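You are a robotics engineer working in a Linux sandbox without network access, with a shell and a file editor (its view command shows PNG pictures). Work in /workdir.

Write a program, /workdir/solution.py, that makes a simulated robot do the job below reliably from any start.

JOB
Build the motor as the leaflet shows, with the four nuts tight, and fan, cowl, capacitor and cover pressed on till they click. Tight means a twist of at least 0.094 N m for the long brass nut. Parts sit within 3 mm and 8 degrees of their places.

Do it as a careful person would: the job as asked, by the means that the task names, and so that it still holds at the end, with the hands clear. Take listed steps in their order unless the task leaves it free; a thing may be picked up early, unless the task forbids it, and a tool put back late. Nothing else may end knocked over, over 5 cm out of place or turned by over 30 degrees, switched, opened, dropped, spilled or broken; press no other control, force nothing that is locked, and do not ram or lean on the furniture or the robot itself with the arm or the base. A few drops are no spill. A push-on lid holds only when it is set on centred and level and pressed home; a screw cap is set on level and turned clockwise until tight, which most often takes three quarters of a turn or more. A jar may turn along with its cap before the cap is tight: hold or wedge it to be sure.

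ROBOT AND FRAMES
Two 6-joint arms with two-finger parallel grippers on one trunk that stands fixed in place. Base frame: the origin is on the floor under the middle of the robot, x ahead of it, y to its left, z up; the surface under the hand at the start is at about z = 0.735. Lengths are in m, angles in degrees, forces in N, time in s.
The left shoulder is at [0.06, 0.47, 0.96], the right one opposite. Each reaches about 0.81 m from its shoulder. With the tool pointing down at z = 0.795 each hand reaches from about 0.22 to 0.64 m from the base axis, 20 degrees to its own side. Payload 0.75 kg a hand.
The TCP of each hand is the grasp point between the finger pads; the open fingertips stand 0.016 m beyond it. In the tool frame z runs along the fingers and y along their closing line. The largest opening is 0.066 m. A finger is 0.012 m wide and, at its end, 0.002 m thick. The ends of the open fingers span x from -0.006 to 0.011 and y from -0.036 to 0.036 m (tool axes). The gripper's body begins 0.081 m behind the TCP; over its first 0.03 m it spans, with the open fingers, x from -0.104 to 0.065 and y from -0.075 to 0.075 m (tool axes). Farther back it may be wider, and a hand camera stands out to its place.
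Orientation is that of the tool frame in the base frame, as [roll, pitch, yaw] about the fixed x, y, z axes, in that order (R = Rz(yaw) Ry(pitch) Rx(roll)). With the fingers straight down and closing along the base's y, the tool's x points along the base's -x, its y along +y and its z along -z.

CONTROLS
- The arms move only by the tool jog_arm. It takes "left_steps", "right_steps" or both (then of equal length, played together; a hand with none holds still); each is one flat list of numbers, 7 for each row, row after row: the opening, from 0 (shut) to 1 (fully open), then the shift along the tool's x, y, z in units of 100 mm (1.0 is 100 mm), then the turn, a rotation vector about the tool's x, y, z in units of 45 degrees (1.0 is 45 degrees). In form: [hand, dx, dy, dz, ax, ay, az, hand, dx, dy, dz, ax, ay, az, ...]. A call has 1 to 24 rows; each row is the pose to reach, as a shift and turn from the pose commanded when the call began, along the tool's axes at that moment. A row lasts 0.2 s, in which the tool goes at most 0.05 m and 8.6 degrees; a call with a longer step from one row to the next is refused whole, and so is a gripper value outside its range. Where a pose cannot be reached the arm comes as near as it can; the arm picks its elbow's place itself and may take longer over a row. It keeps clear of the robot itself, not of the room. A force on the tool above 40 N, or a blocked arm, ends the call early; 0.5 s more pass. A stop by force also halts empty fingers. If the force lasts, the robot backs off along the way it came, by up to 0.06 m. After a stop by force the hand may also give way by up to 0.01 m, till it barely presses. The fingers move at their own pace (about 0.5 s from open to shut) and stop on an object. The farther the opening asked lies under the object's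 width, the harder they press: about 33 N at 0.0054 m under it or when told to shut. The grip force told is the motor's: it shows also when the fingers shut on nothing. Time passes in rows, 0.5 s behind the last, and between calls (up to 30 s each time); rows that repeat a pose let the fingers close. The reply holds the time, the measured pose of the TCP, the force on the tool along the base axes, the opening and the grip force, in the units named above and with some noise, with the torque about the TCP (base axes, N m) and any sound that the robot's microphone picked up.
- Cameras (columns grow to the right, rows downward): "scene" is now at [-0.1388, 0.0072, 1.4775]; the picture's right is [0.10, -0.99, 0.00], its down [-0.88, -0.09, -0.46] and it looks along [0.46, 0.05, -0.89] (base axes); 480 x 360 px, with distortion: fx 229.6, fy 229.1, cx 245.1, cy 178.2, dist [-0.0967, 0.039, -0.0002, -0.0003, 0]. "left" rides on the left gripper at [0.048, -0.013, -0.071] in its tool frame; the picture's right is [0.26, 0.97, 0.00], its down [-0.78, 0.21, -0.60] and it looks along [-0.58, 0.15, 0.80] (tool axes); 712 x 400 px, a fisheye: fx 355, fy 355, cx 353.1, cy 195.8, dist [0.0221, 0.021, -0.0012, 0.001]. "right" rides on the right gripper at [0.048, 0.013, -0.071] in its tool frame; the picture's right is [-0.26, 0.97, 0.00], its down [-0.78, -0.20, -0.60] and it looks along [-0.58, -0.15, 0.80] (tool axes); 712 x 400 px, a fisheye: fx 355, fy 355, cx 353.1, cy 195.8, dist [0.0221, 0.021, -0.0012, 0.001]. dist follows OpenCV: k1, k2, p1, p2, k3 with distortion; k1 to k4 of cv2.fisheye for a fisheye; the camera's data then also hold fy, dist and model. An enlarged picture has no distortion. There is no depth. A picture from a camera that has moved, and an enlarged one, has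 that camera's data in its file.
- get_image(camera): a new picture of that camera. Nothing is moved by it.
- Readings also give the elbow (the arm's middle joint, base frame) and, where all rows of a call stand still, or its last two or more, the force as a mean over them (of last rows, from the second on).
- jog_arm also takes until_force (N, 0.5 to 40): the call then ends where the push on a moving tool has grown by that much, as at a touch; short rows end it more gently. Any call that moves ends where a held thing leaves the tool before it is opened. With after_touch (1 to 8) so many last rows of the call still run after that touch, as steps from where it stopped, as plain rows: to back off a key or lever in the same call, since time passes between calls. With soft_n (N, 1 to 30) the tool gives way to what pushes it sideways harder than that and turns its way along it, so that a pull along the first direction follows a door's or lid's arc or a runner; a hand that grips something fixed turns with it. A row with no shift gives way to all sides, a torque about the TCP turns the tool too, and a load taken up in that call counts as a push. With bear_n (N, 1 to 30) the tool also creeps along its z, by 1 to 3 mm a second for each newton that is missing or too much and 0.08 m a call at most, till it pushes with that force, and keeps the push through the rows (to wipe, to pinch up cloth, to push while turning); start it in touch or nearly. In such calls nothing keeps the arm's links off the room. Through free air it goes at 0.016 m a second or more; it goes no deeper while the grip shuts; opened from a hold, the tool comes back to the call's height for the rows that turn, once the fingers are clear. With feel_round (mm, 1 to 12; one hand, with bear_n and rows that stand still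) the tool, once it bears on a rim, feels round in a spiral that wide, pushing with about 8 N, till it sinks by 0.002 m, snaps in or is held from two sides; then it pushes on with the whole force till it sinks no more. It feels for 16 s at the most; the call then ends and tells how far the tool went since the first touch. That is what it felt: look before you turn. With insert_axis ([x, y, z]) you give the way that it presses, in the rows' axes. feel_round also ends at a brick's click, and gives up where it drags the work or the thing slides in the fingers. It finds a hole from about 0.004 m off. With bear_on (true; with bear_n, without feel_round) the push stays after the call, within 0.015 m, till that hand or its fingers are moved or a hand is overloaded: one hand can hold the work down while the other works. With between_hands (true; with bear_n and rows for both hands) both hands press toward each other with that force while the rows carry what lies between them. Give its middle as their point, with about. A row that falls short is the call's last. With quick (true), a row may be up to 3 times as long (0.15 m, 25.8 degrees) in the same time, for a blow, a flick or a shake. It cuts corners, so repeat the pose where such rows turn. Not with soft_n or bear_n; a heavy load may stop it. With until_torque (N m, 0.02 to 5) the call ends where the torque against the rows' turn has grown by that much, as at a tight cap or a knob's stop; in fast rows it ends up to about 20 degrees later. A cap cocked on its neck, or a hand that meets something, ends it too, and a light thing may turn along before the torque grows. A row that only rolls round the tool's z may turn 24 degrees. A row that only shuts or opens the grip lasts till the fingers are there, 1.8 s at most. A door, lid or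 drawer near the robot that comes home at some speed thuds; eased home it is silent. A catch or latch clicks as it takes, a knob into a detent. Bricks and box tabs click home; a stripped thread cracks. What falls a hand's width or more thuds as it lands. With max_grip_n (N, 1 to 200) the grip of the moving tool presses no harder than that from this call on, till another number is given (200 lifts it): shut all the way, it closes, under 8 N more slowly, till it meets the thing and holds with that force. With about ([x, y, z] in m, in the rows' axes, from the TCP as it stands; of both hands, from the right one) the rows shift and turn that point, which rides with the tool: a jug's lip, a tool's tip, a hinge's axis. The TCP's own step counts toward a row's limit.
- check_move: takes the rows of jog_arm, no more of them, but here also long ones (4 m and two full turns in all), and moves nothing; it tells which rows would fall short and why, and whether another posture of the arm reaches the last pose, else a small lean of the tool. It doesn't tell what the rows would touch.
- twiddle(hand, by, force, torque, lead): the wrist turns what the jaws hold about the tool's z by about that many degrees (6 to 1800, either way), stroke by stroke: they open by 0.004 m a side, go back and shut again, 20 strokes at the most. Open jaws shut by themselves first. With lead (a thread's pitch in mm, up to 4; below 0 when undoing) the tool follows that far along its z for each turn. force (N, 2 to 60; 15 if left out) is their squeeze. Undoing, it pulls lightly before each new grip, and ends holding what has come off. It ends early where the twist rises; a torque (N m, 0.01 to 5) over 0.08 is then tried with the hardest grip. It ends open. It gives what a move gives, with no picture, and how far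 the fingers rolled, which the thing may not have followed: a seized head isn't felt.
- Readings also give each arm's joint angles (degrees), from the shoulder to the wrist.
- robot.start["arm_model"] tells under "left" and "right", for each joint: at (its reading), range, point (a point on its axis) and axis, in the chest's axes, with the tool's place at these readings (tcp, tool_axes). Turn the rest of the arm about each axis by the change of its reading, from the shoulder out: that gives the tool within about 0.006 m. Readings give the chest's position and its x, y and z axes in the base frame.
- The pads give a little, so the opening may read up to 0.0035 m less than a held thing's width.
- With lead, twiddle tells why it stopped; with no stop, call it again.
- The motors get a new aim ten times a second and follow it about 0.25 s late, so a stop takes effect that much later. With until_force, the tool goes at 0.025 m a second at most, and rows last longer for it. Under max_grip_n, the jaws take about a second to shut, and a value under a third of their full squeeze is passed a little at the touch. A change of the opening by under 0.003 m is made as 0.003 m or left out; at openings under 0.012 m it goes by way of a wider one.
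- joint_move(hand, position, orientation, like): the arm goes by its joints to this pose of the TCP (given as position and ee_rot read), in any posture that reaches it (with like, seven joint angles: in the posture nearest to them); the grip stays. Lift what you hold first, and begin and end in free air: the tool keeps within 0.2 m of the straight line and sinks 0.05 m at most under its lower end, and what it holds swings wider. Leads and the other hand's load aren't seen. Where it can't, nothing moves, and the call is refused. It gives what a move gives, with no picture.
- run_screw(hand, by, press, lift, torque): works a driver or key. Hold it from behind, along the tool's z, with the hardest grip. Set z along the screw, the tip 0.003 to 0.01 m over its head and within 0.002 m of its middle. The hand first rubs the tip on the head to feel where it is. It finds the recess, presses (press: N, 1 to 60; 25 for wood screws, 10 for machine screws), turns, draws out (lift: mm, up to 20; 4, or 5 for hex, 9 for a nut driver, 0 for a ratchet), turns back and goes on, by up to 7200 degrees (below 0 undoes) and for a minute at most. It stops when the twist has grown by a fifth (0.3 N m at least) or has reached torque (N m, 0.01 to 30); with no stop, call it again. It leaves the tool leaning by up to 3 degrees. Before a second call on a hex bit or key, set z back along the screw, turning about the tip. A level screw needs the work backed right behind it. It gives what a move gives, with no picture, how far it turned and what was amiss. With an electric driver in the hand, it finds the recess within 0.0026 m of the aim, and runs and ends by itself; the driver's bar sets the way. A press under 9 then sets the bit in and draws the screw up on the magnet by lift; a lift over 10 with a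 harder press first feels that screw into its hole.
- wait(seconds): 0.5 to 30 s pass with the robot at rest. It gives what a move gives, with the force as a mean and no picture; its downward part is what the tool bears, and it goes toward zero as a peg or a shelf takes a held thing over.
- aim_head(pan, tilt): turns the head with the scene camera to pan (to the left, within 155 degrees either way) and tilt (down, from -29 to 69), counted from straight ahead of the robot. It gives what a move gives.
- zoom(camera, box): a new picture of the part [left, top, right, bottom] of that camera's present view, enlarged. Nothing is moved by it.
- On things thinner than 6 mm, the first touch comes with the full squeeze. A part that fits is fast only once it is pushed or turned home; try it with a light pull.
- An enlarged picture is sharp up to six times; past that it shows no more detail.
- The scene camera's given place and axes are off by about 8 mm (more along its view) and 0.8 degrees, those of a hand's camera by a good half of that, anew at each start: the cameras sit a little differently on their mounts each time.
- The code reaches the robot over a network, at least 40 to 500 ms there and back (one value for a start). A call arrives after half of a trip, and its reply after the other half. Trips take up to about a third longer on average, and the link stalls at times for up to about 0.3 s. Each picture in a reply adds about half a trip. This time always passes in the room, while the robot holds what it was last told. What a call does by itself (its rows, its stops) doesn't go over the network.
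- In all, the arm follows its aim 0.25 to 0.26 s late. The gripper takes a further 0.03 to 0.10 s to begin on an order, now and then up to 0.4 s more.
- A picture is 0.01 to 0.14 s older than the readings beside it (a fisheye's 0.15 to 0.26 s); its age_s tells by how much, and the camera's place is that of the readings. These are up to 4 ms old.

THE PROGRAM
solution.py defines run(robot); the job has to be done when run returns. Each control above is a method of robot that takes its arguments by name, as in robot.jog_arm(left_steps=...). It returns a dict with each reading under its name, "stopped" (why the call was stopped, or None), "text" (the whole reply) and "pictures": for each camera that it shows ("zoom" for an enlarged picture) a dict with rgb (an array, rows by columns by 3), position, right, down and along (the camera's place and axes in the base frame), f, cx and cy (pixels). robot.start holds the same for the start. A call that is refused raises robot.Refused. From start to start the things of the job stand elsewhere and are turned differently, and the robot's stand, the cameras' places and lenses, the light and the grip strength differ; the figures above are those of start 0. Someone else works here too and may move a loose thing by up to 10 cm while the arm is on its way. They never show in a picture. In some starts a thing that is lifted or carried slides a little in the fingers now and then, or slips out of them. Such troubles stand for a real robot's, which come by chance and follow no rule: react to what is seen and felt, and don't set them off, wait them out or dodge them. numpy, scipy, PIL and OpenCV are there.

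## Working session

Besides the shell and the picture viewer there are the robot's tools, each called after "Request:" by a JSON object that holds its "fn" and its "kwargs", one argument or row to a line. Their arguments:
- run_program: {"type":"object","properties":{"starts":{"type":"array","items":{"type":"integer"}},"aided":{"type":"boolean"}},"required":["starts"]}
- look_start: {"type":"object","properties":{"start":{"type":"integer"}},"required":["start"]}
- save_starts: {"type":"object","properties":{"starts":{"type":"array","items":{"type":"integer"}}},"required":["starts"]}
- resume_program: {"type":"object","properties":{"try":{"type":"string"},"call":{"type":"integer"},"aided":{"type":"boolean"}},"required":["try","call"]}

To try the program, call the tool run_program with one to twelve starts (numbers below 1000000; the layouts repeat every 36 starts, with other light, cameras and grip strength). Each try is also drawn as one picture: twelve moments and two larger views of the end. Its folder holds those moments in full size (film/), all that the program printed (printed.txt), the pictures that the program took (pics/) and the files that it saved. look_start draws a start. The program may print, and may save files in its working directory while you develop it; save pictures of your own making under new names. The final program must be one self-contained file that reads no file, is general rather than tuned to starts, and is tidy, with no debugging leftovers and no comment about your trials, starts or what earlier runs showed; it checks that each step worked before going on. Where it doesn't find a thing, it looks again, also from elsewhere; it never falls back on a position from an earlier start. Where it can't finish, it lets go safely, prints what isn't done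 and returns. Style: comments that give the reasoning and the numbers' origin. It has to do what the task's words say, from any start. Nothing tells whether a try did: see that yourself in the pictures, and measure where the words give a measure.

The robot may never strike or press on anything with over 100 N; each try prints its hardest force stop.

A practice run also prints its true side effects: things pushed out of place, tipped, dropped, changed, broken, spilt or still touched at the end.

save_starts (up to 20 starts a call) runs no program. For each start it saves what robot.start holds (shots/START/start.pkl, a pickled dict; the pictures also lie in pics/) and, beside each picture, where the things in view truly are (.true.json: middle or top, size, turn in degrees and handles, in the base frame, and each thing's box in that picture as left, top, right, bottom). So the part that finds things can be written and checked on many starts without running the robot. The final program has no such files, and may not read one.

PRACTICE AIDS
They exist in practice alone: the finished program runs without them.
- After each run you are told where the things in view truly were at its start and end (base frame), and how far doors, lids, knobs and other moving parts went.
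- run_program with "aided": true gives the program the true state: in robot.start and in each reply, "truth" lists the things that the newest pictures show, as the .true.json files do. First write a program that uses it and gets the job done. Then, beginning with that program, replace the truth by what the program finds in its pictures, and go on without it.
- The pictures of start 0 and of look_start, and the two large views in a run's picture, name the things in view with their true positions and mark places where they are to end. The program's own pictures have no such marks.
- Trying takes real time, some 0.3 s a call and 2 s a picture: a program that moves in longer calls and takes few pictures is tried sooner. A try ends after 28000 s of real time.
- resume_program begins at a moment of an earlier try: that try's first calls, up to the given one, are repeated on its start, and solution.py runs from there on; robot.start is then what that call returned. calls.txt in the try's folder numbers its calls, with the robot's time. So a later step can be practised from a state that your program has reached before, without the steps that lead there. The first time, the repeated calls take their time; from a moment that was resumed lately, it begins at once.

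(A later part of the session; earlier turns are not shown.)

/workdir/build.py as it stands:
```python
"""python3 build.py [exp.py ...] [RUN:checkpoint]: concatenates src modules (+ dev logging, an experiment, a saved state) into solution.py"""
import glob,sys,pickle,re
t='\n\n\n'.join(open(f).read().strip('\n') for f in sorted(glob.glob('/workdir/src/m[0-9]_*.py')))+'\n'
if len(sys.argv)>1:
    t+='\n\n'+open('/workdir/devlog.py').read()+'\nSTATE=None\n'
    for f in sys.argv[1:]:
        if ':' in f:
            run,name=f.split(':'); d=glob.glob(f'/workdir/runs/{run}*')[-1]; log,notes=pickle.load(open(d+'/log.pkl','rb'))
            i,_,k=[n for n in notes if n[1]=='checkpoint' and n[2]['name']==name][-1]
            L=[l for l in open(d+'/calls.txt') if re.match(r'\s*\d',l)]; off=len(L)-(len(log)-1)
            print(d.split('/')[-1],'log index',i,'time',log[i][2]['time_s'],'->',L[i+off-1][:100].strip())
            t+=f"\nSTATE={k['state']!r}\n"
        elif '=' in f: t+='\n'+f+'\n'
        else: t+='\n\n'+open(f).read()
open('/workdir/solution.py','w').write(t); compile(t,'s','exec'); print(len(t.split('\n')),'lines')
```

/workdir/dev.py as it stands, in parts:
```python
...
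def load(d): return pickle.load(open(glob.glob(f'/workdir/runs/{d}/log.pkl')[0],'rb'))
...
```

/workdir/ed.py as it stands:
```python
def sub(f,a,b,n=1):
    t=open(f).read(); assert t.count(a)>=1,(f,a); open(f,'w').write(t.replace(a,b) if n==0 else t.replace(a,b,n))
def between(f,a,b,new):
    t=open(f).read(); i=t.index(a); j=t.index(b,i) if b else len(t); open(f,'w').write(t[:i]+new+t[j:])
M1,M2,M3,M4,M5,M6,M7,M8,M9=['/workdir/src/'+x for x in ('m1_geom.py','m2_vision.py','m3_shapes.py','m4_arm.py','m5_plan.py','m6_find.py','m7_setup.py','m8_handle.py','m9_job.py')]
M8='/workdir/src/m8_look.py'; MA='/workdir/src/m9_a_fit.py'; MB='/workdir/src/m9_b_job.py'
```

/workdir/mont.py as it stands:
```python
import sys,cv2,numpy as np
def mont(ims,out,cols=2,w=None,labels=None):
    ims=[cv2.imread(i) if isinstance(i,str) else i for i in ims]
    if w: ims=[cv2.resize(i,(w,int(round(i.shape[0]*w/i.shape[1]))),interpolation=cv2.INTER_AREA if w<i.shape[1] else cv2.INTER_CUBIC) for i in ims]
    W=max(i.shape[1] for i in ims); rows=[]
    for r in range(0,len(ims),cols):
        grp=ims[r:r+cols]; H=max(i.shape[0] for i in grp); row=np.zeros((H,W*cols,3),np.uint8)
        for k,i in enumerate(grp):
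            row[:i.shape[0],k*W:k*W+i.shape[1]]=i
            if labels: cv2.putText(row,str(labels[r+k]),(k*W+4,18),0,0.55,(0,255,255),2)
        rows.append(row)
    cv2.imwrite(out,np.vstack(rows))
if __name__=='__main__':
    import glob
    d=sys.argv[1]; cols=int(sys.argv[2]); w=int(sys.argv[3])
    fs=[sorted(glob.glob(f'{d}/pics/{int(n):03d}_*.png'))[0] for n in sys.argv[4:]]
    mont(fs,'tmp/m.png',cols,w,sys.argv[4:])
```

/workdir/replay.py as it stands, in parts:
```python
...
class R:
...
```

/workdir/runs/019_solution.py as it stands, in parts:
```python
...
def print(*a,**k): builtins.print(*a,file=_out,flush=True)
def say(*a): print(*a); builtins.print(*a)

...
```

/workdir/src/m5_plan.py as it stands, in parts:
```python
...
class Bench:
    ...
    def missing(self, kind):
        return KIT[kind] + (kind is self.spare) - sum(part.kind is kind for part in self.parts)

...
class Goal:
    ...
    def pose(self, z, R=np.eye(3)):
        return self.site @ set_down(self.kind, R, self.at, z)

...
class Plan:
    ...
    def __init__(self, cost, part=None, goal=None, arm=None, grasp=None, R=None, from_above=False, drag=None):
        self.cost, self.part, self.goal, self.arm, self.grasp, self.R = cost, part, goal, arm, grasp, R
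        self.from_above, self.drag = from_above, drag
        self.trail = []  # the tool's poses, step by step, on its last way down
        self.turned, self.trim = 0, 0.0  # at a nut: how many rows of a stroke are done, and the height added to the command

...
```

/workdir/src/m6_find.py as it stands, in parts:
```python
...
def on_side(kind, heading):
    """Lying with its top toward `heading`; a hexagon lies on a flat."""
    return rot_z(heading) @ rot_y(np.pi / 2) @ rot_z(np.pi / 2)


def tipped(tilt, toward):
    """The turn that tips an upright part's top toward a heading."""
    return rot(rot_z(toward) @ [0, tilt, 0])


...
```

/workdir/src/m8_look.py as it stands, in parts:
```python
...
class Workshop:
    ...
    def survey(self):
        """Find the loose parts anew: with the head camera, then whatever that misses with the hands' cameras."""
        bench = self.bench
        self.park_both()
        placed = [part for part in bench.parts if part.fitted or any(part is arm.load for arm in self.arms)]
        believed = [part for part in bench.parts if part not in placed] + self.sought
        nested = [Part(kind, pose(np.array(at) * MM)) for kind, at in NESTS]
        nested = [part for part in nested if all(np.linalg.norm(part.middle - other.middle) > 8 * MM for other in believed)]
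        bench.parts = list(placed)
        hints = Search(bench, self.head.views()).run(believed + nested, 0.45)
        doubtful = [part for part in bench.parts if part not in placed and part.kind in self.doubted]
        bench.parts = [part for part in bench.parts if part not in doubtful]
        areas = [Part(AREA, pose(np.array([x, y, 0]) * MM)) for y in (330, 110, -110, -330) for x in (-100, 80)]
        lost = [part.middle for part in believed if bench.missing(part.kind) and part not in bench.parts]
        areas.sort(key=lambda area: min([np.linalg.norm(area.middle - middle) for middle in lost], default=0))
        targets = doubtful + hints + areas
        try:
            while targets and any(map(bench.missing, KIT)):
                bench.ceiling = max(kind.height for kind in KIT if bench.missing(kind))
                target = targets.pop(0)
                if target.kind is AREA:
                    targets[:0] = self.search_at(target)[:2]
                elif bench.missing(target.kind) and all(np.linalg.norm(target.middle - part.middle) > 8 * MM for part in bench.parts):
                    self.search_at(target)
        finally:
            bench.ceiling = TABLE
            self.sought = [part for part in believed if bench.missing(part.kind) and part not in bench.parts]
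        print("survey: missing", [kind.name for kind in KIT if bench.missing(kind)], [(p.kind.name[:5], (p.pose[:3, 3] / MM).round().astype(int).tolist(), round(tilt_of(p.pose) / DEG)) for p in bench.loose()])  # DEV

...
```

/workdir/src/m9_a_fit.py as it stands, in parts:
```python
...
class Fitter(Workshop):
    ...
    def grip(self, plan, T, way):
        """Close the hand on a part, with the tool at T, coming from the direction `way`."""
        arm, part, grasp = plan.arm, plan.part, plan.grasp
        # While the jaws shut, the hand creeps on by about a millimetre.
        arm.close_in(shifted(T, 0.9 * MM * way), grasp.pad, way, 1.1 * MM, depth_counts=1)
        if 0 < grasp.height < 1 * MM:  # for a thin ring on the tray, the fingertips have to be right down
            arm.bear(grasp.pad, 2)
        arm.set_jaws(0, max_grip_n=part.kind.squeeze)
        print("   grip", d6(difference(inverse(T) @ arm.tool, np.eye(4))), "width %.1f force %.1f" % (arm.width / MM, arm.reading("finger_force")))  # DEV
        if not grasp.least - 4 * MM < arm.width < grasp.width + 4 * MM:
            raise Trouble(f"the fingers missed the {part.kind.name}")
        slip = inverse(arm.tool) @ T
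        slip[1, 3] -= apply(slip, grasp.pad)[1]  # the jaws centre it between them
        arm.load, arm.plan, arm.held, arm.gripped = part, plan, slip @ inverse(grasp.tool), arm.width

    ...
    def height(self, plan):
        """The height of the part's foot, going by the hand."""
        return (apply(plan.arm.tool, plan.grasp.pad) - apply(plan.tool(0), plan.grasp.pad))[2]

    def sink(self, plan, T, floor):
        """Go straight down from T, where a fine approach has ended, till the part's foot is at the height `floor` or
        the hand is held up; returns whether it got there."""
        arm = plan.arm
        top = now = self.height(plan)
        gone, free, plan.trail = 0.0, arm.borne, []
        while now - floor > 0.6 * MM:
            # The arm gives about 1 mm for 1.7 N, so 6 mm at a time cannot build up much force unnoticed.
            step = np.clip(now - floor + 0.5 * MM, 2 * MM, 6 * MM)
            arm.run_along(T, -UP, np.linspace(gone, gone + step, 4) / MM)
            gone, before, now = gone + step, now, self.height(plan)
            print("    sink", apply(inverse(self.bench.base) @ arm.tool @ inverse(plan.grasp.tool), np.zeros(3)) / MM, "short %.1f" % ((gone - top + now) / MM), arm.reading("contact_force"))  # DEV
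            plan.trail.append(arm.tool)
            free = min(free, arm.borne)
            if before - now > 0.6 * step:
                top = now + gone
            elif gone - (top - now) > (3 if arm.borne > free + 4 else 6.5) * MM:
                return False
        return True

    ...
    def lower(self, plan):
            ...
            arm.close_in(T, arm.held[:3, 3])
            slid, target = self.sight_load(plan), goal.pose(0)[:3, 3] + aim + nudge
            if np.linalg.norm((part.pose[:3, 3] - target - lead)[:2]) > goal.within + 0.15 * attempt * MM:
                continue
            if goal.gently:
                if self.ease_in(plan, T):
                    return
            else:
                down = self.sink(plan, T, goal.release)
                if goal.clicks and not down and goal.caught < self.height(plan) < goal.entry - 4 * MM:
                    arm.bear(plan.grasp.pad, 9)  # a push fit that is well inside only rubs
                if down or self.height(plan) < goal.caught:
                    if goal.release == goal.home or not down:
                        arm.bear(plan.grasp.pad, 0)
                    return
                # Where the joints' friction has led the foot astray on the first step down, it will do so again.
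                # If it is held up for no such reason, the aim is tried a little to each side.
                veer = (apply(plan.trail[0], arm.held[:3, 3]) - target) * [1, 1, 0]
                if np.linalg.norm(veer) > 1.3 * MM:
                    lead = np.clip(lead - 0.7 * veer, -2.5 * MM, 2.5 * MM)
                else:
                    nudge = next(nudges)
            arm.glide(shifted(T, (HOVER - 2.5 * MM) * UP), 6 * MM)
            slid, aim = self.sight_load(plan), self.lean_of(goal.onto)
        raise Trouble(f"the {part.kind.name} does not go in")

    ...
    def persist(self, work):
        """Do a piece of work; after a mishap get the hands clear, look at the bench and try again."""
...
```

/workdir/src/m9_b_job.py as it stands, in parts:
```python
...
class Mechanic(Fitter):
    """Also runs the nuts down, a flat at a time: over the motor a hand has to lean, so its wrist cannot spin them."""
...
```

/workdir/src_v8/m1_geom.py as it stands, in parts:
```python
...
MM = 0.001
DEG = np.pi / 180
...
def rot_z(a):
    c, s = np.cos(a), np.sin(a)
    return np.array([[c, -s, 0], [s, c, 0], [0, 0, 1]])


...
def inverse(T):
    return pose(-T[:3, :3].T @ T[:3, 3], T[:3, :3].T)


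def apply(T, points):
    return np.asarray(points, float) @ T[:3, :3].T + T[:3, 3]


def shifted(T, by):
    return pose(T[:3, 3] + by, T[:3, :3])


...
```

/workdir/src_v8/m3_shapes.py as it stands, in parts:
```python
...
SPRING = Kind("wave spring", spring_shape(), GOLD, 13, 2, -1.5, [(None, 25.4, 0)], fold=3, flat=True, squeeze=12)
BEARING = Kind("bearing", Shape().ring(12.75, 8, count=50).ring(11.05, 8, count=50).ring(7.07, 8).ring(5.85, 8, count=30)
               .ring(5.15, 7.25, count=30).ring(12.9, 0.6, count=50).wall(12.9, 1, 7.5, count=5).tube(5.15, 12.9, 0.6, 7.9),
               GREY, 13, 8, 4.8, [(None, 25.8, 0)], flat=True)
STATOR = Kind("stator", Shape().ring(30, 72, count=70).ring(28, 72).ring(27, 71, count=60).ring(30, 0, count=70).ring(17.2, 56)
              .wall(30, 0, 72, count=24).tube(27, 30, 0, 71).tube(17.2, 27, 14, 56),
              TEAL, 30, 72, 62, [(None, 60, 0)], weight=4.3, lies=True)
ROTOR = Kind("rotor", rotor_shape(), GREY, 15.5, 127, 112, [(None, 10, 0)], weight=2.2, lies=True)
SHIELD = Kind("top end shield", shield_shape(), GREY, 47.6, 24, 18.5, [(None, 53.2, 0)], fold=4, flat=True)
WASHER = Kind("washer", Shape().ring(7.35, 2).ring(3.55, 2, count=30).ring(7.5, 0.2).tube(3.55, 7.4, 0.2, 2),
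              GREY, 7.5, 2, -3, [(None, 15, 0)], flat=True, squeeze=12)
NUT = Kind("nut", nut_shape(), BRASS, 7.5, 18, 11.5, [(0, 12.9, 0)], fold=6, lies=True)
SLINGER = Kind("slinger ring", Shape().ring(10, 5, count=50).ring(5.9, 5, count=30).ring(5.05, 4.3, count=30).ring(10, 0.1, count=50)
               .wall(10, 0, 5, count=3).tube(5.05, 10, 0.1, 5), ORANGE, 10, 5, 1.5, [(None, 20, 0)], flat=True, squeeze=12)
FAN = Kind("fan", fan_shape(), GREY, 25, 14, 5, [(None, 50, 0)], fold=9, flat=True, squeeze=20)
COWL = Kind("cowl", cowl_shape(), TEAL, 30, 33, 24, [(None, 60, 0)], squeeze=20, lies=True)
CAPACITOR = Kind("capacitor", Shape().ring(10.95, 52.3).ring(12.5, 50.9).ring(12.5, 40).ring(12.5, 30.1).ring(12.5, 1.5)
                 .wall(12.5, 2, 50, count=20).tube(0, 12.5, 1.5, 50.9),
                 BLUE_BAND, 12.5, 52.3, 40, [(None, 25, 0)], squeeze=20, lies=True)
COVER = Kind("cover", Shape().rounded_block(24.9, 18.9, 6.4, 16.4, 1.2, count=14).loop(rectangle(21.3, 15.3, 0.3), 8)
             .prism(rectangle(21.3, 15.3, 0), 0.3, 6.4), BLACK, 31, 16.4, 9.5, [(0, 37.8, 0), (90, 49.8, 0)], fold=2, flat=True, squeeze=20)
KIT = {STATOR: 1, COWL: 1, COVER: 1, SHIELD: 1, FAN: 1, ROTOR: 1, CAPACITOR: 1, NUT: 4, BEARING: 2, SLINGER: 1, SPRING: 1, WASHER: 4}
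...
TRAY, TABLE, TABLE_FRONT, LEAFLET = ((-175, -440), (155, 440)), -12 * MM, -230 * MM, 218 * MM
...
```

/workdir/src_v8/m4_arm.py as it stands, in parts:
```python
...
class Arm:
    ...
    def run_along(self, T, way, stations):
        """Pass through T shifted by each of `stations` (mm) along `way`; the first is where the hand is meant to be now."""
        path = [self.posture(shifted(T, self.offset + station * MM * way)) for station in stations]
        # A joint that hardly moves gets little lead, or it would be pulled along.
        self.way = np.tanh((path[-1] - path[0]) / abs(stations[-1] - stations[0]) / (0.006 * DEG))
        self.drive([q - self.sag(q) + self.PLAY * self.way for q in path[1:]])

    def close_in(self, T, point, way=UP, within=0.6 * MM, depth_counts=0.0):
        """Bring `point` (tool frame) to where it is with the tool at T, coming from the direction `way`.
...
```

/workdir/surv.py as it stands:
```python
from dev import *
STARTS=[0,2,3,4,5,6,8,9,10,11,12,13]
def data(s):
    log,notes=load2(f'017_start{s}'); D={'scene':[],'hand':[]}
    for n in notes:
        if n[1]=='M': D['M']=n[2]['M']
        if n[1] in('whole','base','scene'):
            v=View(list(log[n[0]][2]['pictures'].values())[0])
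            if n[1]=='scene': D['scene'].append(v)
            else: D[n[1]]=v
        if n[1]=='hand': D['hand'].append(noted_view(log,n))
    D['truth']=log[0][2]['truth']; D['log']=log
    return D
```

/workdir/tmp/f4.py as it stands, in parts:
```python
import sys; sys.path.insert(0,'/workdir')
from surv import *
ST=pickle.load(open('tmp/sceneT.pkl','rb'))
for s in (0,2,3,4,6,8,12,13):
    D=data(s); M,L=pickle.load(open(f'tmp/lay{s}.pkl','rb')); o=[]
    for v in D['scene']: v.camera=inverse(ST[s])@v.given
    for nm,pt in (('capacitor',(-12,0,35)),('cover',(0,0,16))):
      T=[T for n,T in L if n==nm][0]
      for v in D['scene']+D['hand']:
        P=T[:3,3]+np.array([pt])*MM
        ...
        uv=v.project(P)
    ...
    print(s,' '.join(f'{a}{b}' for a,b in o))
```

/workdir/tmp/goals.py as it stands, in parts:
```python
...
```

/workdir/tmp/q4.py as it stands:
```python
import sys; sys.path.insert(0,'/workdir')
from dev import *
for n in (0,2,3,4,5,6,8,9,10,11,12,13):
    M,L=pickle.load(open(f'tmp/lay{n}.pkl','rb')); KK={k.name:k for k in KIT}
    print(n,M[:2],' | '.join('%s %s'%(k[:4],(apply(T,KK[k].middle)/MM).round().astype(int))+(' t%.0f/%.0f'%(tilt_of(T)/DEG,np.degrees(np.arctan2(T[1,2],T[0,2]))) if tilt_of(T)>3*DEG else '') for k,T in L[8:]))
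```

```bash
cd /workdir && cat > tmp/e.py <<'E'
from ed import *
sub(MA,'''    def sink(self, plan, T, floor):
        """Go straight down from T, where a fine approach has ended, till the part's foot is at the height `floor` or
        the hand is held up; returns whether it got there."""''','''    def sink(self, plan, T, floor, course=None):
        """Go straight down from T, where a fine approach has ended, till the part's foot is at the height `floor`;
        returns whether it got there. It ends early where the hand is held up, or the foot veers from above `course`."""''')
sub(MA,"            plan.trail.append(arm.tool)\n",'''            plan.trail.append((arm.tool @ inverse(plan.grasp.tool))[:3, 3])
            if course is not None and now - floor > 0.6 * MM and np.linalg.norm((plan.trail[-1] - course)[:2]) > 1.4 * MM:
                return False
''')
sub(M5,"# the tool's poses, step by step, on its last way down","# where the part's foot was, step by step, on its last way down")
sub(MA,'''                down = self.sink(plan, T, goal.release)
''','''                # A part that can jam askew has to go down freely, unless that has failed again and again.
                wary = goal.jams < 90 * DEG and attempt < 6
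                down = self.sink(plan, T, goal.release, target if wary else None)
''')
sub(MA,"if down or self.height(plan) < goal.caught:\n                    if goal.release","if down or self.height(plan) < goal.caught and not wary:\n                    if goal.release")
sub(MA,"veer = (apply(plan.trail[0], arm.held[:3, 3]) - target) * [1, 1, 0]","veer = (plan.trail[0] - target) * [1, 1, 0]")
sub(MA,'''        # While the jaws shut, the hand creeps on by about a millimetre.
        arm.close_in(shifted(T, 0.9 * MM * way), grasp.pad, way, 1.1 * MM, depth_counts=1)
''','''        before = shifted(T, 0.9 * MM * way)  # while the jaws shut, the hand creeps on by about a millimetre
        arm.close_in(before, grasp.pad, way, 1.1 * MM, depth_counts=1)
        short = (apply(arm.tool, grasp.pad) - apply(before, grasp.pad)) @ way
        if short > 0.8 * MM:  # the jaws would slide off a low part's edge
            arm.run_along(before, way, (0, -min(short / MM, 1.5)))
''')
E
PYTHONPATH=. python3 tmp/e.py; grep -n "DEV" src/*.py | wc -l; cat src/m3_shapes.py | sed -n 1,105p
```

```text
27
def fingers(width):
    """Both fingers in the tool frame, `width` (m) apart. Only the three sharp outlines of each are edges."""
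    shape, h = Shape(), width / MM / 2
    for s in (1, -1):
        shape.line((8.5, s * h, 16), (-1.25, s * h, 16), 10)
        shape.line((-1.25, s * h, 16), (-15.7, s * (h + 3.95), -24), 20)
        shape.line((8.5, s * (h + 2.1), 16), (14.5, s * (h + 15.2), -14), 20)
    return shape


def hand_solids(width):
    """What of a hand can hide things: the rail, the housing beside it and the fingers."""
    shape, h = Shape().prism(rectangle(28, 75, 0), -111, -81).prism(rectangle(38, 24, 0, (-66, 0)), -135, -84), width / 2
    for s in (1, -1):
        # Each face as a normal and a point on it: inner, outer, the two flanks, tip, root.
        faces = [((0, -s, -0.099), (0, s * h, 16 * MM)), ((0, s, 0.437), (0, s * (h + 2.1 * MM), 16 * MM)),
                 ((1, 0, 0.2), (8.5 * MM, 0, 16 * MM)), ((-1, 0, 0.361), (-1.25 * MM, 0, 16 * MM)),
                 ((0, 0, 1), (0, 0, 16 * MM)), ((0, 0, -1), (0, 0, -60 * MM))]
        shape.hulls.append(np.array([[*unit(n), unit(n) @ p] for n, p in faces]))
    return shape


ROD, ROD_TOP, FLANGE_TOP, SEAT_TOP = 28.0, 131.9, 41.65, 51.2
CUP, CUP_TOP, BOX, BOX_TOP = (0, 72.0), 27.85, (0, -72.0), 33.5


def motor_base():
    shape = Shape().rounded_block(50, 95, 0, 8.1, 2.25, count=20).tube(0, 28, 0, 34)
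    shape.loop(rectangle(36.85, 36.85, FLANGE_TOP), 14).loop(rectangle(36.85, 36.85, 34), 10)
    shape.prism(rectangle(36.85, 36.85, 0), 34, FLANGE_TOP)
    for x, y, _ in rectangle(ROD, ROD, 0):
        shape.wall(2.9, FLANGE_TOP + 2, ROD_TOP - 2, (x, y), 14).ring(2, ROD_TOP, (x, y), 10)
        shape.tube(0, 2.9, FLANGE_TOP, ROD_TOP - 1, (x, y))
    for x, y, _ in rectangle(40.05, 84.6, 0):  # bolt heads
        shape.ring(3.75, 11.05, (x, y), 10)
    shape.ring(25.4, 46.75).ring(23.6, 46.75).tube(23.6, 25.4, FLANGE_TOP, 46.75)  # spigot
    shape.ring(16.3, SEAT_TOP).ring(13.1, SEAT_TOP).tube(13.1, 16.3, FLANGE_TOP, SEAT_TOP).ring(6.5, 41.75, count=20)
    shape.ring(15.85, CUP_TOP, CUP, 24).ring(13.8, CUP_TOP, CUP, 24).wall(15.85, 8.1, CUP_TOP, CUP, 5)
    shape.tube(13.8, 15.85, 8.1, CUP_TOP, CUP)
    shape.loop(rectangle(24.95, 18.7, BOX_TOP, BOX)).loop(rectangle(22.4, 16.2, BOX_TOP, BOX), 6)
    return shape.prism(rectangle(24.95, 18.7, 0, BOX), 8.1, BOX_TOP)


BASE = motor_base()


def hexagon(z):
    return [(7.45 * np.cos(a), 7.45 * np.sin(a), z) for a in np.radians(np.arange(0, 360, 60))]


def nut_shape():
    shape = Shape().prism(hexagon(0), 0, 18)
    for z in (0, 18):
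        shape.loop(hexagon(z), 5).ring(3.35, z, count=18)
    for a, b in zip(hexagon(0), hexagon(18)):
        shape.line(a, b, 7)
    return shape


def rotor_shape():
    shape = Shape().ring(3.75, 127, count=20).ring(5, 125.8, count=20).wall(5, 88, 125, count=20).wall(5, 2, 32, count=12)
    shape.ring(6.9, 85.6, count=20).ring(8.4, 82, count=20).ring(14.25, 81.8).ring(14.4, 38.7).wall(15.4, 44, 77, count=16)
    return shape.tube(0, 5, 1, 125.8).tube(0, 14.25, 38.7, 81.8).tube(0, 15.4, 43.3, 77.3)


def shield_shape():
    shape = Shape().ring(5.9, 24, count=24).ring(25.6, 24).ring(26.6, 23.1).ring(29.9, 16).ring(29.9, 10.3)
    shape.wall(26.6, 16, 23, count=3).tube(5.9, 26.6, 3, 23.1).tube(5.9, 29.9, 10.3, 16).tube(5.9, 16.3, 0, 24)
    for x, y, _ in rectangle(ROD, ROD, 0):
        shape.ring(8, 16, (x, y), 20).ring(3.55, 16, (x, y), 14).ring(8, 10.3, (x, y), 20).tube(3.55, 8, 10.3, 16, (x, y))
    return shape


def fan_shape():
    shape = Shape().ring(25, 1.5, count=60).ring(9, 13.1, count=30).ring(8.05, 14.1, count=30).tube(0, 25, 0, 1.5).tube(0, 9, 0, 13.1)
    for R in (rot_z(blade * 40 * DEG) for blade in range(9)):
        for side in (0.9, -0.9):
            shape.line(R @ [10, side, 12.4], R @ [24.8, side, 12.4], 5)
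        shape.line(R @ [24.8, 0, 2], R @ [24.8, 0, 12.4], 3).prism(np.array(rectangle(7.9, 0.9, 0, (16.9, 0))) @ R.T, 0, 12.4)
    return shape


def cowl_shape():
    shape = Shape().ring(30, 0, count=60).wall(30, 0, 33, count=14).tube(27, 30, 0, 33).tube(0, 30, 31, 33)
    for r in (30, 27, 23.3, 21, 17.8, 15.5, 12.3, 10.1, 6.9):  # the grille
        shape.ring(r, 32.95, count=int(1.5 * r))
    return shape


def spring_shape():
    """A thin ring with three waves."""
    shape, a = Shape().tube(8.6, 12.7, 0.5, 1.5), np.arange(60) * 6 * DEG
    for r, wave in ((12.68, 0.47), (8.58, 0.40)):
        shape.edge(np.c_[r * np.cos(a), r * np.sin(a), 1 + wave * np.cos(3 * a)],
                    np.c_[-r * np.sin(a), r * np.cos(a), -3 * wave * np.sin(3 * a)], 0)
    return shape


# Colours as the logarithms of red and of blue over green, less those of the tray's wood (which takes out a
# camera's colour cast); then a tolerance, and the least share of a part's picture that has the colour.
GREY, TEAL, BLACK = (-0.135, 0.265, 0.05, 0.14), (-0.64, 0.19, 0.15, 0.2), (-0.16, 0.33, 0.08, 0.4)
BRASS, GOLD, ORANGE = (0.22, -0.66, 0.2, 0.2), (0.05, -0.35, 0.1, 0.15), (0.5, -0.5, 0.15, 0.2)
BLUE_BAND = (-0.37, 0.82, 0.17, 0.04)
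```

```bash
cd /workdir && ls tmp/lay*.pkl | tr '\n' ' '; echo; grep -l "lay{" *.py tmp/*.py; ls shots | tr '\n' ' '; echo; ls runs | sed 's/.*start//' | sort -n | uniq | awk '{printf "%s ", $1%36}'; echo; python3 - <<'E'
import pickle
M,L=pickle.load(open('/workdir/tmp/lay0.pkl','rb')); print(M,[(k,(T[:3,3]*1000).round()) for k,T in L][:6],len(L))
E
tail -5 runs/022_start33/printed.txt | cut -c1-300
```

```text
tmp/lay0.pkl tmp/lay10.pkl tmp/lay11.pkl tmp/lay12.pkl tmp/lay13.pkl tmp/lay2.pkl tmp/lay3.pkl tmp/lay4.pkl tmp/lay5.pkl tmp/lay6.pkl tmp/lay8.pkl tmp/lay9.pkl 
mock.py
plant3.py
tmp/f2.py
tmp/f4.py
tmp/q4.py
tmp/q5.py
0 1 10 11 12 13 14 15 16 17 18 19 2 3 32 33 34 35 4 5 6 7 8 9 
0 1 2 3 4 5 6 7 8 9 10 11 12 13 14 15 16 17 18 18 19 19 20 21 22 23 24 25 26 27 28 29 30 31 32 33 34 35 0 1 2 3 4 5 6 7 20 21 23 26 27 28 29 2 
[0.392 0.05  0.747] [('wave spring', array([-125.,  160.,    8.])), ('bearing', array([-125.,  220.,    6.])), ('bearing', array([-125.,  280.,    6.])), ('slinger ring', array([ 85., 280.,   6.])), ('washer', array([-130., -150.,    8.])), ('washer', array([-130., -198.,    8.]))] 19
spri 153, bear 221, stat 283, roto 349, bear 415, shie 477, wash 776, nuts 2262, ring 2342, fan 2429, cowl 2506, cove 2585, capa 2752
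calls 1582 real 7396 cpu 237
```

```bash
cd /workdir && grep -n "dump" tmp/f2.py tmp/f4.py tmp/q4.py tmp/q5.py plant3.py | cut -c1-260; ls shots/14 shots/14/pics; python3 - <<'E'
import json,glob
for f in sorted(glob.glob('/workdir/shots/14/**/*.true.json',recursive=True)):
    d=json.load(open(f)); print(f); 
    L=d if isinstance(d,list) else d.get('things',d)
    print(str(L)[:700]); print([t.get('name') for t in L] if isinstance(L,list) else '')
    
E
```

```text
tmp/f2.py:22:    pickle.dump((D['M'],[(p.kind.name,p.pose) for p in b.parts]),open(f'tmp/lay{s}.pkl','wb'))
shots/14:
pics
start.pkl

shots/14/pics:
000_left.json
000_left.png
000_left.true.json
000_right.json
000_right.png
000_right.true.json
000_scene.json
000_scene.png
000_scene.true.json
/workdir/shots/14/pics/000_left.true.json
[{'name': 'wave spring', 'centre': [0.317, 0.16, 0.756], 'size': [0.026, 0.026, 0.002], 'yaw': -90.0, 'tilt': 0, 'foot_top_z': [0.755, 0.757], 'box': [375, 4, 402, 31]}, {'name': 'small ball bearing', 'centre': [0.317, 0.22, 0.757], 'size': [0.026, 0.026, 0.008], 'yaw': -90.0, 'tilt': 0, 'foot_top_z': [0.753, 0.761], 'box': [431, 24, 461, 53]}, {'name': 'small ball bearing', 'centre': [0.317, 0.28, 0.757], 'size': [0.026, 0.026, 0.008], 'yaw': -90.0, 'tilt': 0, 'foot_top_z': [0.753, 0.761], 'box': [483, 45, 512, 73]}, {'name': 'small stator', 'centre': [0.391, 0.189, 0.783], 'size': [0.06, 0.06, 0.072], 'yaw': 54.0, 'tilt': 0, 'foot_top_z': [0.747, 0.819], 'box': [362, 64, 434, 149]}, {'name
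['wave spring', 'small ball bearing', 'small ball bearing', 'small stator', 'small rotor', 'top end shield', 'tie rod washer', 'tie rod washer', 'tie rod washer', 'tie rod washer', 'slinger ring', 'long brass nut', 'long brass nut', 'long brass nut', 'long brass nut', 'cooling fan']
/workdir/shots/14/pics/000_right.true.json
[{'name': 'wave spring', 'centre': [0.317, 0.16, 0.756], 'size': [0.026, 0.026, 0.002], 'yaw': -90.0, 'tilt': 0, 'foot_top_z': [0.755, 0.757], 'box': [688, -68, 720, -27]}, {'name': 'small ball bearing', 'centre': [0.317, 0.22, 0.757], 'size': [0.026, 0.026, 0.008], 'yaw': -90.0, 'tilt': 0, 'foot_top_z': [0.753, 0.761], 'box': [723, -59, 747, -23]}, {'name': 'small ball bearing', 'centre': [0.317, 0.28, 0.757], 'size': [0.026, 0.026, 0.008], 'yaw': -90.0, 'tilt': 0, 'foot_top_z': [0.753, 0.761]}, {'name': 'small stator', 'centre': [0.391, 0.189, 0.783], 'size': [0.06, 0.06, 0.072], 'yaw': 54.0, 'tilt': 0, 'foot_top_z': [0.747, 0.819], 'box': [674, -27, 771, 76]}, {'name': 'small rotor', 'cen
['wave spring', 'small ball bearing', 'small ball bearing', 'small stator', 'small rotor', 'top end shield', 'tie rod washer', 'tie rod washer', 'tie rod washer', 'tie rod washer', 'slinger ring', 'long brass nut', 'long brass nut', 'long brass nut', 'long brass nut', 'cooling fan']
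/workdir/shots/14/pics/000_scene.true.json
[{'name': 'wave spring', 'centre': [0.317, 0.16, 0.756], 'size': [0.026, 0.026, 0.002], 'yaw': -90.0, 'tilt': 0, 'foot_top_z': [0.755, 0.757]}, {'name': 'small ball bearing', 'centre': [0.317, 0.22, 0.757], 'size': [0.026, 0.026, 0.008], 'yaw': -90.0, 'tilt': 0, 'foot_top_z': [0.753, 0.761], 'box': [185, 212, 192, 218]}, {'name': 'small ball bearing', 'centre': [0.317, 0.28, 0.757], 'size': [0.026, 0.026, 0.008], 'yaw': -90.0, 'tilt': 0, 'foot_top_z': [0.753, 0.761], 'box': [170, 211, 178, 218]}, {'name': 'small stator', 'centre': [0.391, 0.189, 0.783], 'size': [0.06, 0.06, 0.072], 'yaw': 54.0, 'tilt': 0, 'foot_top_z': [0.747, 0.819], 'box': [189, 184, 208, 207]}, {'name': 'small rotor', 'ce
['wave spring', 'small ball bearing', 'small ball bearing', 'small stator', 'small rotor', 'top end shield', 'tie rod washer', 'tie rod washer', 'tie rod washer', 'tie rod washer', 'slinger ring', 'long brass nut', 'long brass nut', 'long brass nut', 'long brass nut', 'cooling fan']
```

```bash
cd /workdir && cat tmp/f2.py | head -30; python3 - <<'E'
import json,glob
for s in (14,1,7):
    seen={}
    for f in sorted(glob.glob(f'/workdir/shots/{s}/**/*.true.json',recursive=True)):
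        for t in json.load(open(f)): seen[(t['name'],tuple(t['centre']))]=t
    print(s,len(seen))
    if s==14:
        for t in seen.values(): print({k:v for k,v in t.items() if k not in('box',)})
E
```

```text
import sys; sys.path.insert(0,'/workdir')
from surv import *
import dev
KN={'wave spring':SPRING,'small ball bearing':BEARING,'small stator':STATOR,'small rotor':ROTOR,'top end shield':SHIELD,'tie rod washer':WASHER,'slinger ring':SLINGER,'long brass nut':NUT,'cooling fan':FAN,'fan cowl':COWL,'white capacitor':CAPACITOR}
ST=pickle.load(open('tmp/sceneT.pkl','rb'))
dev.VERBOSE='v' in sys.argv; ims=[]
for s in [int(a) for a in sys.argv[1:] if a.isdigit()] or STARTS:
    D=data(s); t=time.time()
    for v in D['scene']: v.camera=inverse(ST[s])@v.given
    b=Bench(pose(-D['M']))
    for k,p in NESTS: b.parts.append(Part(k,pose(np.array(p)*MM)))
    search(b,D['scene']); n=len(b.parts); t1=time.time()-t
    for v in D['hand']:
        if any(b.missing(k) for k in KIT): search(b,[v])
    print('start',s,'%.0fs %.0fs'%(t1,time.time()-t-t1),'missing',[k.name for k in KIT if b.missing(k)])
    o=[]
    for i,p in enumerate(b.parts[8:]):
        c=[np.array(x['centre'])-D['M']-p.middle for x in D['truth'] if KN.get(x['name']) is p.kind]
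        e=min(np.linalg.norm(x) for x in c)/MM if c else -1
        o.append('%s%s %.2f e%.0f'%('H:'*(i+8>=n),p.kind.name[:5],p.score,e)+(' t%.0f'%(tilt_of(p.pose)/DEG) if tilt_of(p.pose)>3*DEG else '')+(' z%.0f'%(p.pose[2,3]/MM) if p.pose[2,3]<-.002 else ''))
    print('   ',' | '.join(o))
    pickle.dump((D['M'],[(p.kind.name,p.pose) for p in b.parts]),open(f'tmp/lay{s}.pkl','wb'))
    ims+=[paint(w,[(p.kind.shape,p.pose) for p in b.parts[8:]]) for w in D['scene']]
mont(ims[:16],'tmp/m.png',4,480)Traceback (most recent call last):
  File "<stdin>", line 5, in <module>
TypeError: string indices must be integers, not 'str'
```

```bash
cd /workdir && python3 - <<'E'
import json,glob
for s in (14,1,7):
    seen={}
    for f in sorted(glob.glob(f'/workdir/shots/{s}/**/*.true.json',recursive=True)):
        d=json.load(open(f)); L=d if isinstance(d,list) else d['things']
        for t in L: seen[(t['name'],tuple(t.get('centre',())))]=t
    print(s,len(seen),[k for k in d if k!='things'])
    if s==14:
        for t in list(seen.values())[3:]: print({k:v for k,v in t.items() if k not in('box',)})
E
grep -n "centre\|true" runs/022_start33/printed.txt | head -3 | cut -c1-200; ls runs/022_start33/pics | grep true | head -3
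```

```text
14 16 ['time_s']
{'name': 'small stator', 'centre': [0.391, 0.189, 0.783], 'size': [0.06, 0.06, 0.072], 'yaw': 54.0, 'tilt': 0, 'foot_top_z': [0.747, 0.819]}
{'name': 'small rotor', 'centre': [0.462, 0.261, 0.81], 'size': [0.031, 0.031, 0.127], 'yaw': 178.0, 'tilt': 0, 'foot_top_z': [0.747, 0.874]}
{'name': 'top end shield', 'centre': [0.59, 0.225, 0.759], 'size': [0.072, 0.072, 0.024], 'yaw': 176.0, 'tilt': 0, 'foot_top_z': [0.747, 0.771]}
{'name': 'tie rod washer', 'centre': [0.312, -0.15, 0.756], 'size': [0.015, 0.015, 0.002], 'yaw': -90.0, 'tilt': 0, 'foot_top_z': [0.755, 0.757]}
{'name': 'tie rod washer', 'centre': [0.312, -0.198, 0.756], 'size': [0.015, 0.015, 0.002], 'yaw': -90.0, 'tilt': 0, 'foot_top_z': [0.755, 0.757]}
{'name': 'tie rod washer', 'centre': [0.312, -0.246, 0.756], 'size': [0.015, 0.015, 0.002], 'yaw': -90.0, 'tilt': 0, 'foot_top_z': [0.755, 0.757]}
{'name': 'tie rod washer', 'centre': [0.312, -0.294, 0.756], 'size': [0.015, 0.015, 0.002], 'yaw': -90.0, 'tilt': 0, 'foot_top_z': [0.755, 0.757]}
{'name': 'slinger ring', 'centre': [0.527, 0.28, 0.755], 'size': [0.02, 0.02, 0.005], 'yaw': -90.0, 'tilt': 0, 'foot_top_z': [0.753, 0.758]}
{'name': 'long brass nut', 'centre': [0.284, -0.059, 0.756], 'size': [0.013, 0.015, 0.018], 'yaw': 144.0, 'tilt': 0, 'foot_top_z': [0.747, 0.765]}
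{'name': 'long brass nut', 'centre': [0.483, -0.252, 0.756], 'size': [0.013, 0.015, 0.018], 'yaw': -161.0, 'tilt': 0, 'foot_top_z': [0.747, 0.765]}
{'name': 'long brass nut', 'centre': [0.452, -0.117, 0.756], 'size': [0.013, 0.015, 0.018], 'yaw': -133.0, 'tilt': 0, 'foot_top_z': [0.747, 0.765]}
{'name': 'long brass nut', 'centre': [0.469, -0.205, 0.756], 'size': [0.013, 0.015, 0.018], 'yaw': -131.0, 'tilt': 0, 'foot_top_z': [0.747, 0.765]}
{'name': 'cooling fan', 'centre': [0.591, 0.078, 0.754], 'size': [0.05, 0.05, 0.014], 'yaw': 107.0, 'tilt': 0, 'foot_top_z': [0.747, 0.761]}
1 16 ['time_s']
7 16 ['time_s']
```

```bash
cd /workdir && cat > tmp/mklay.py <<'E'
from dev import *
import re,ast
KN={'wave spring':SPRING,'small ball bearing':BEARING,'small stator':STATOR,'small rotor':ROTOR,'top end shield':SHIELD,'tie rod washer':WASHER,'slinger ring':SLINGER,'long brass nut':NUT,'cooling fan':FAN}
rng=np.random.default_rng(0)
for s in (1,3,7,8,14,15,16,17,18,19):
    d=json.load(open(f'shots/{s}/pics/000_scene.true.json'))['things']
    M=np.array(d[0]['centre'])-[-.125,.160,.009]; L=[]
    for t in d:
        k=KN.get(t['name'])
        if not k: print('?',t['name']); continue
        c=np.array(t['centre'])-M; R=rot_z(t['yaw']*DEG+np.pi/2*0)
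        if t['tilt']>60: R=on_side(k,t['yaw']*DEG); print(s,'lying',k.name,c)
        elif t['tilt']>3:
            b=np.r_[c[:2]-np.array(TRAY[1])*MM,np.array(TRAY[0])*MM-c[:2]]; R=tipped(t['tilt']*DEG,b.argmax()*np.pi/2)@R; print(s,'tilt',k.name,t['tilt'],c)
        L.append((k.name,pose(c-R@k.middle,R)))
    got={}
    for f in sorted(glob.glob(f'runs/0*_start{s}/out.txt')+glob.glob(f'runs/0*_start{s+36}/out.txt')):
        for l in open(f):
            if l.startswith('survey: missing') and '] [(' in l:
                try: P=ast.literal_eval(l[l.index('] [(')+2:])
                except Exception: continue
                for p in P:
                    for k in (COWL,COVER,CAPACITOR):
                        if p[0][:4]==k.name[:4] and len(p)==3: got.setdefault(k,p)
                break
    for k,p in got.items():
        c=np.array(p[1])*MM; R=rot_z(rng.uniform(0,6.3))
        if p[2]>60: R=on_side(k,rng.uniform(0,6.3))
        elif p[2]>5: b=np.r_[c[:2]-np.array(TRAY[1])*MM,np.array(TRAY[0])*MM-c[:2]]; R=tipped(p[2]*DEG,b.argmax()*np.pi/2)@R
        L.append((k.name,pose(c,R)))
    print(s,M,len(L),list(got.values()))
    if len(L)==19: pickle.dump((M,L),open(f'tmp/lay{s}.pkl','wb'))
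E
python3 - < tmp/mklay.py
```

```text
? fan cowl
1 [0.49 0.05 0.75] 18 [('cowl', [120, 57, 0], 0), ('cover', [-178, -201, -7], 11), ('capac', [124, -111, 0], 1)]
3 [0.44 0.1  0.75] 19 [('cowl', [81, -288, 30], 89), ('cover', [-48, -299, 0], 0), ('capac', [32, -145, 0], 1)]
? fan cowl
7 [ 0.54 -0.05  0.75] 18 [('cowl', [79, -259, 0], 0), ('cover', [-182, -343, -3], 25), ('capac', [-62, -315, 0], 1)]
8 tilt top end shield 26 [0.17 0.21 0.01]
8 [0.44 0.   0.75] 19 [('cowl', [120, -153, 0], 0), ('cover', [-95, -364, 0], 1), ('capac', [-138, -76, 0], 0)]
14 [0.44 0.   0.75] 16 []
15 [ 0.44 -0.1   0.75] 16 []
16 [ 0.49 -0.05  0.75] 16 []
17 tilt top end shield 22 [0.17 0.01 0.01]
? fan cowl
17 [0.44 0.05 0.75] 18 [('cowl', [-135, -374, 0], 0), ('cover', [-129, -64, 0], 1), ('capac', [93, -139, 0], 0)]
18 tilt stator 19 [ 0.17 -0.09  0.03]
18 [0.44 0.   0.75] 19 [('cowl', [-148, -77, 0], 0), ('cover', [-28, -140, 0], 1), ('capac', [-102, -389, 0], 1)]
19 [ 0.44 -0.1   0.75] 16 []
```

```bash
cd /workdir && cat > exp12.py <<'E'
def main(robot):
    m=Mechanic(robot); m.persist(lambda attempt: attempt or m.survey())
    stand=m.head.stand
    pickle.dump((inverse(stand)[:3,3],[(p.kind.name,p.pose) for p in m.bench.parts]),open('lay.pkl','wb'))
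    say('missing',[k.name for k in KIT if m.bench.missing(k)],'t=%.0f'%m.link.readings['time_s'])
E
python3 build.py exp12.py
```

```text
2738 lines
```

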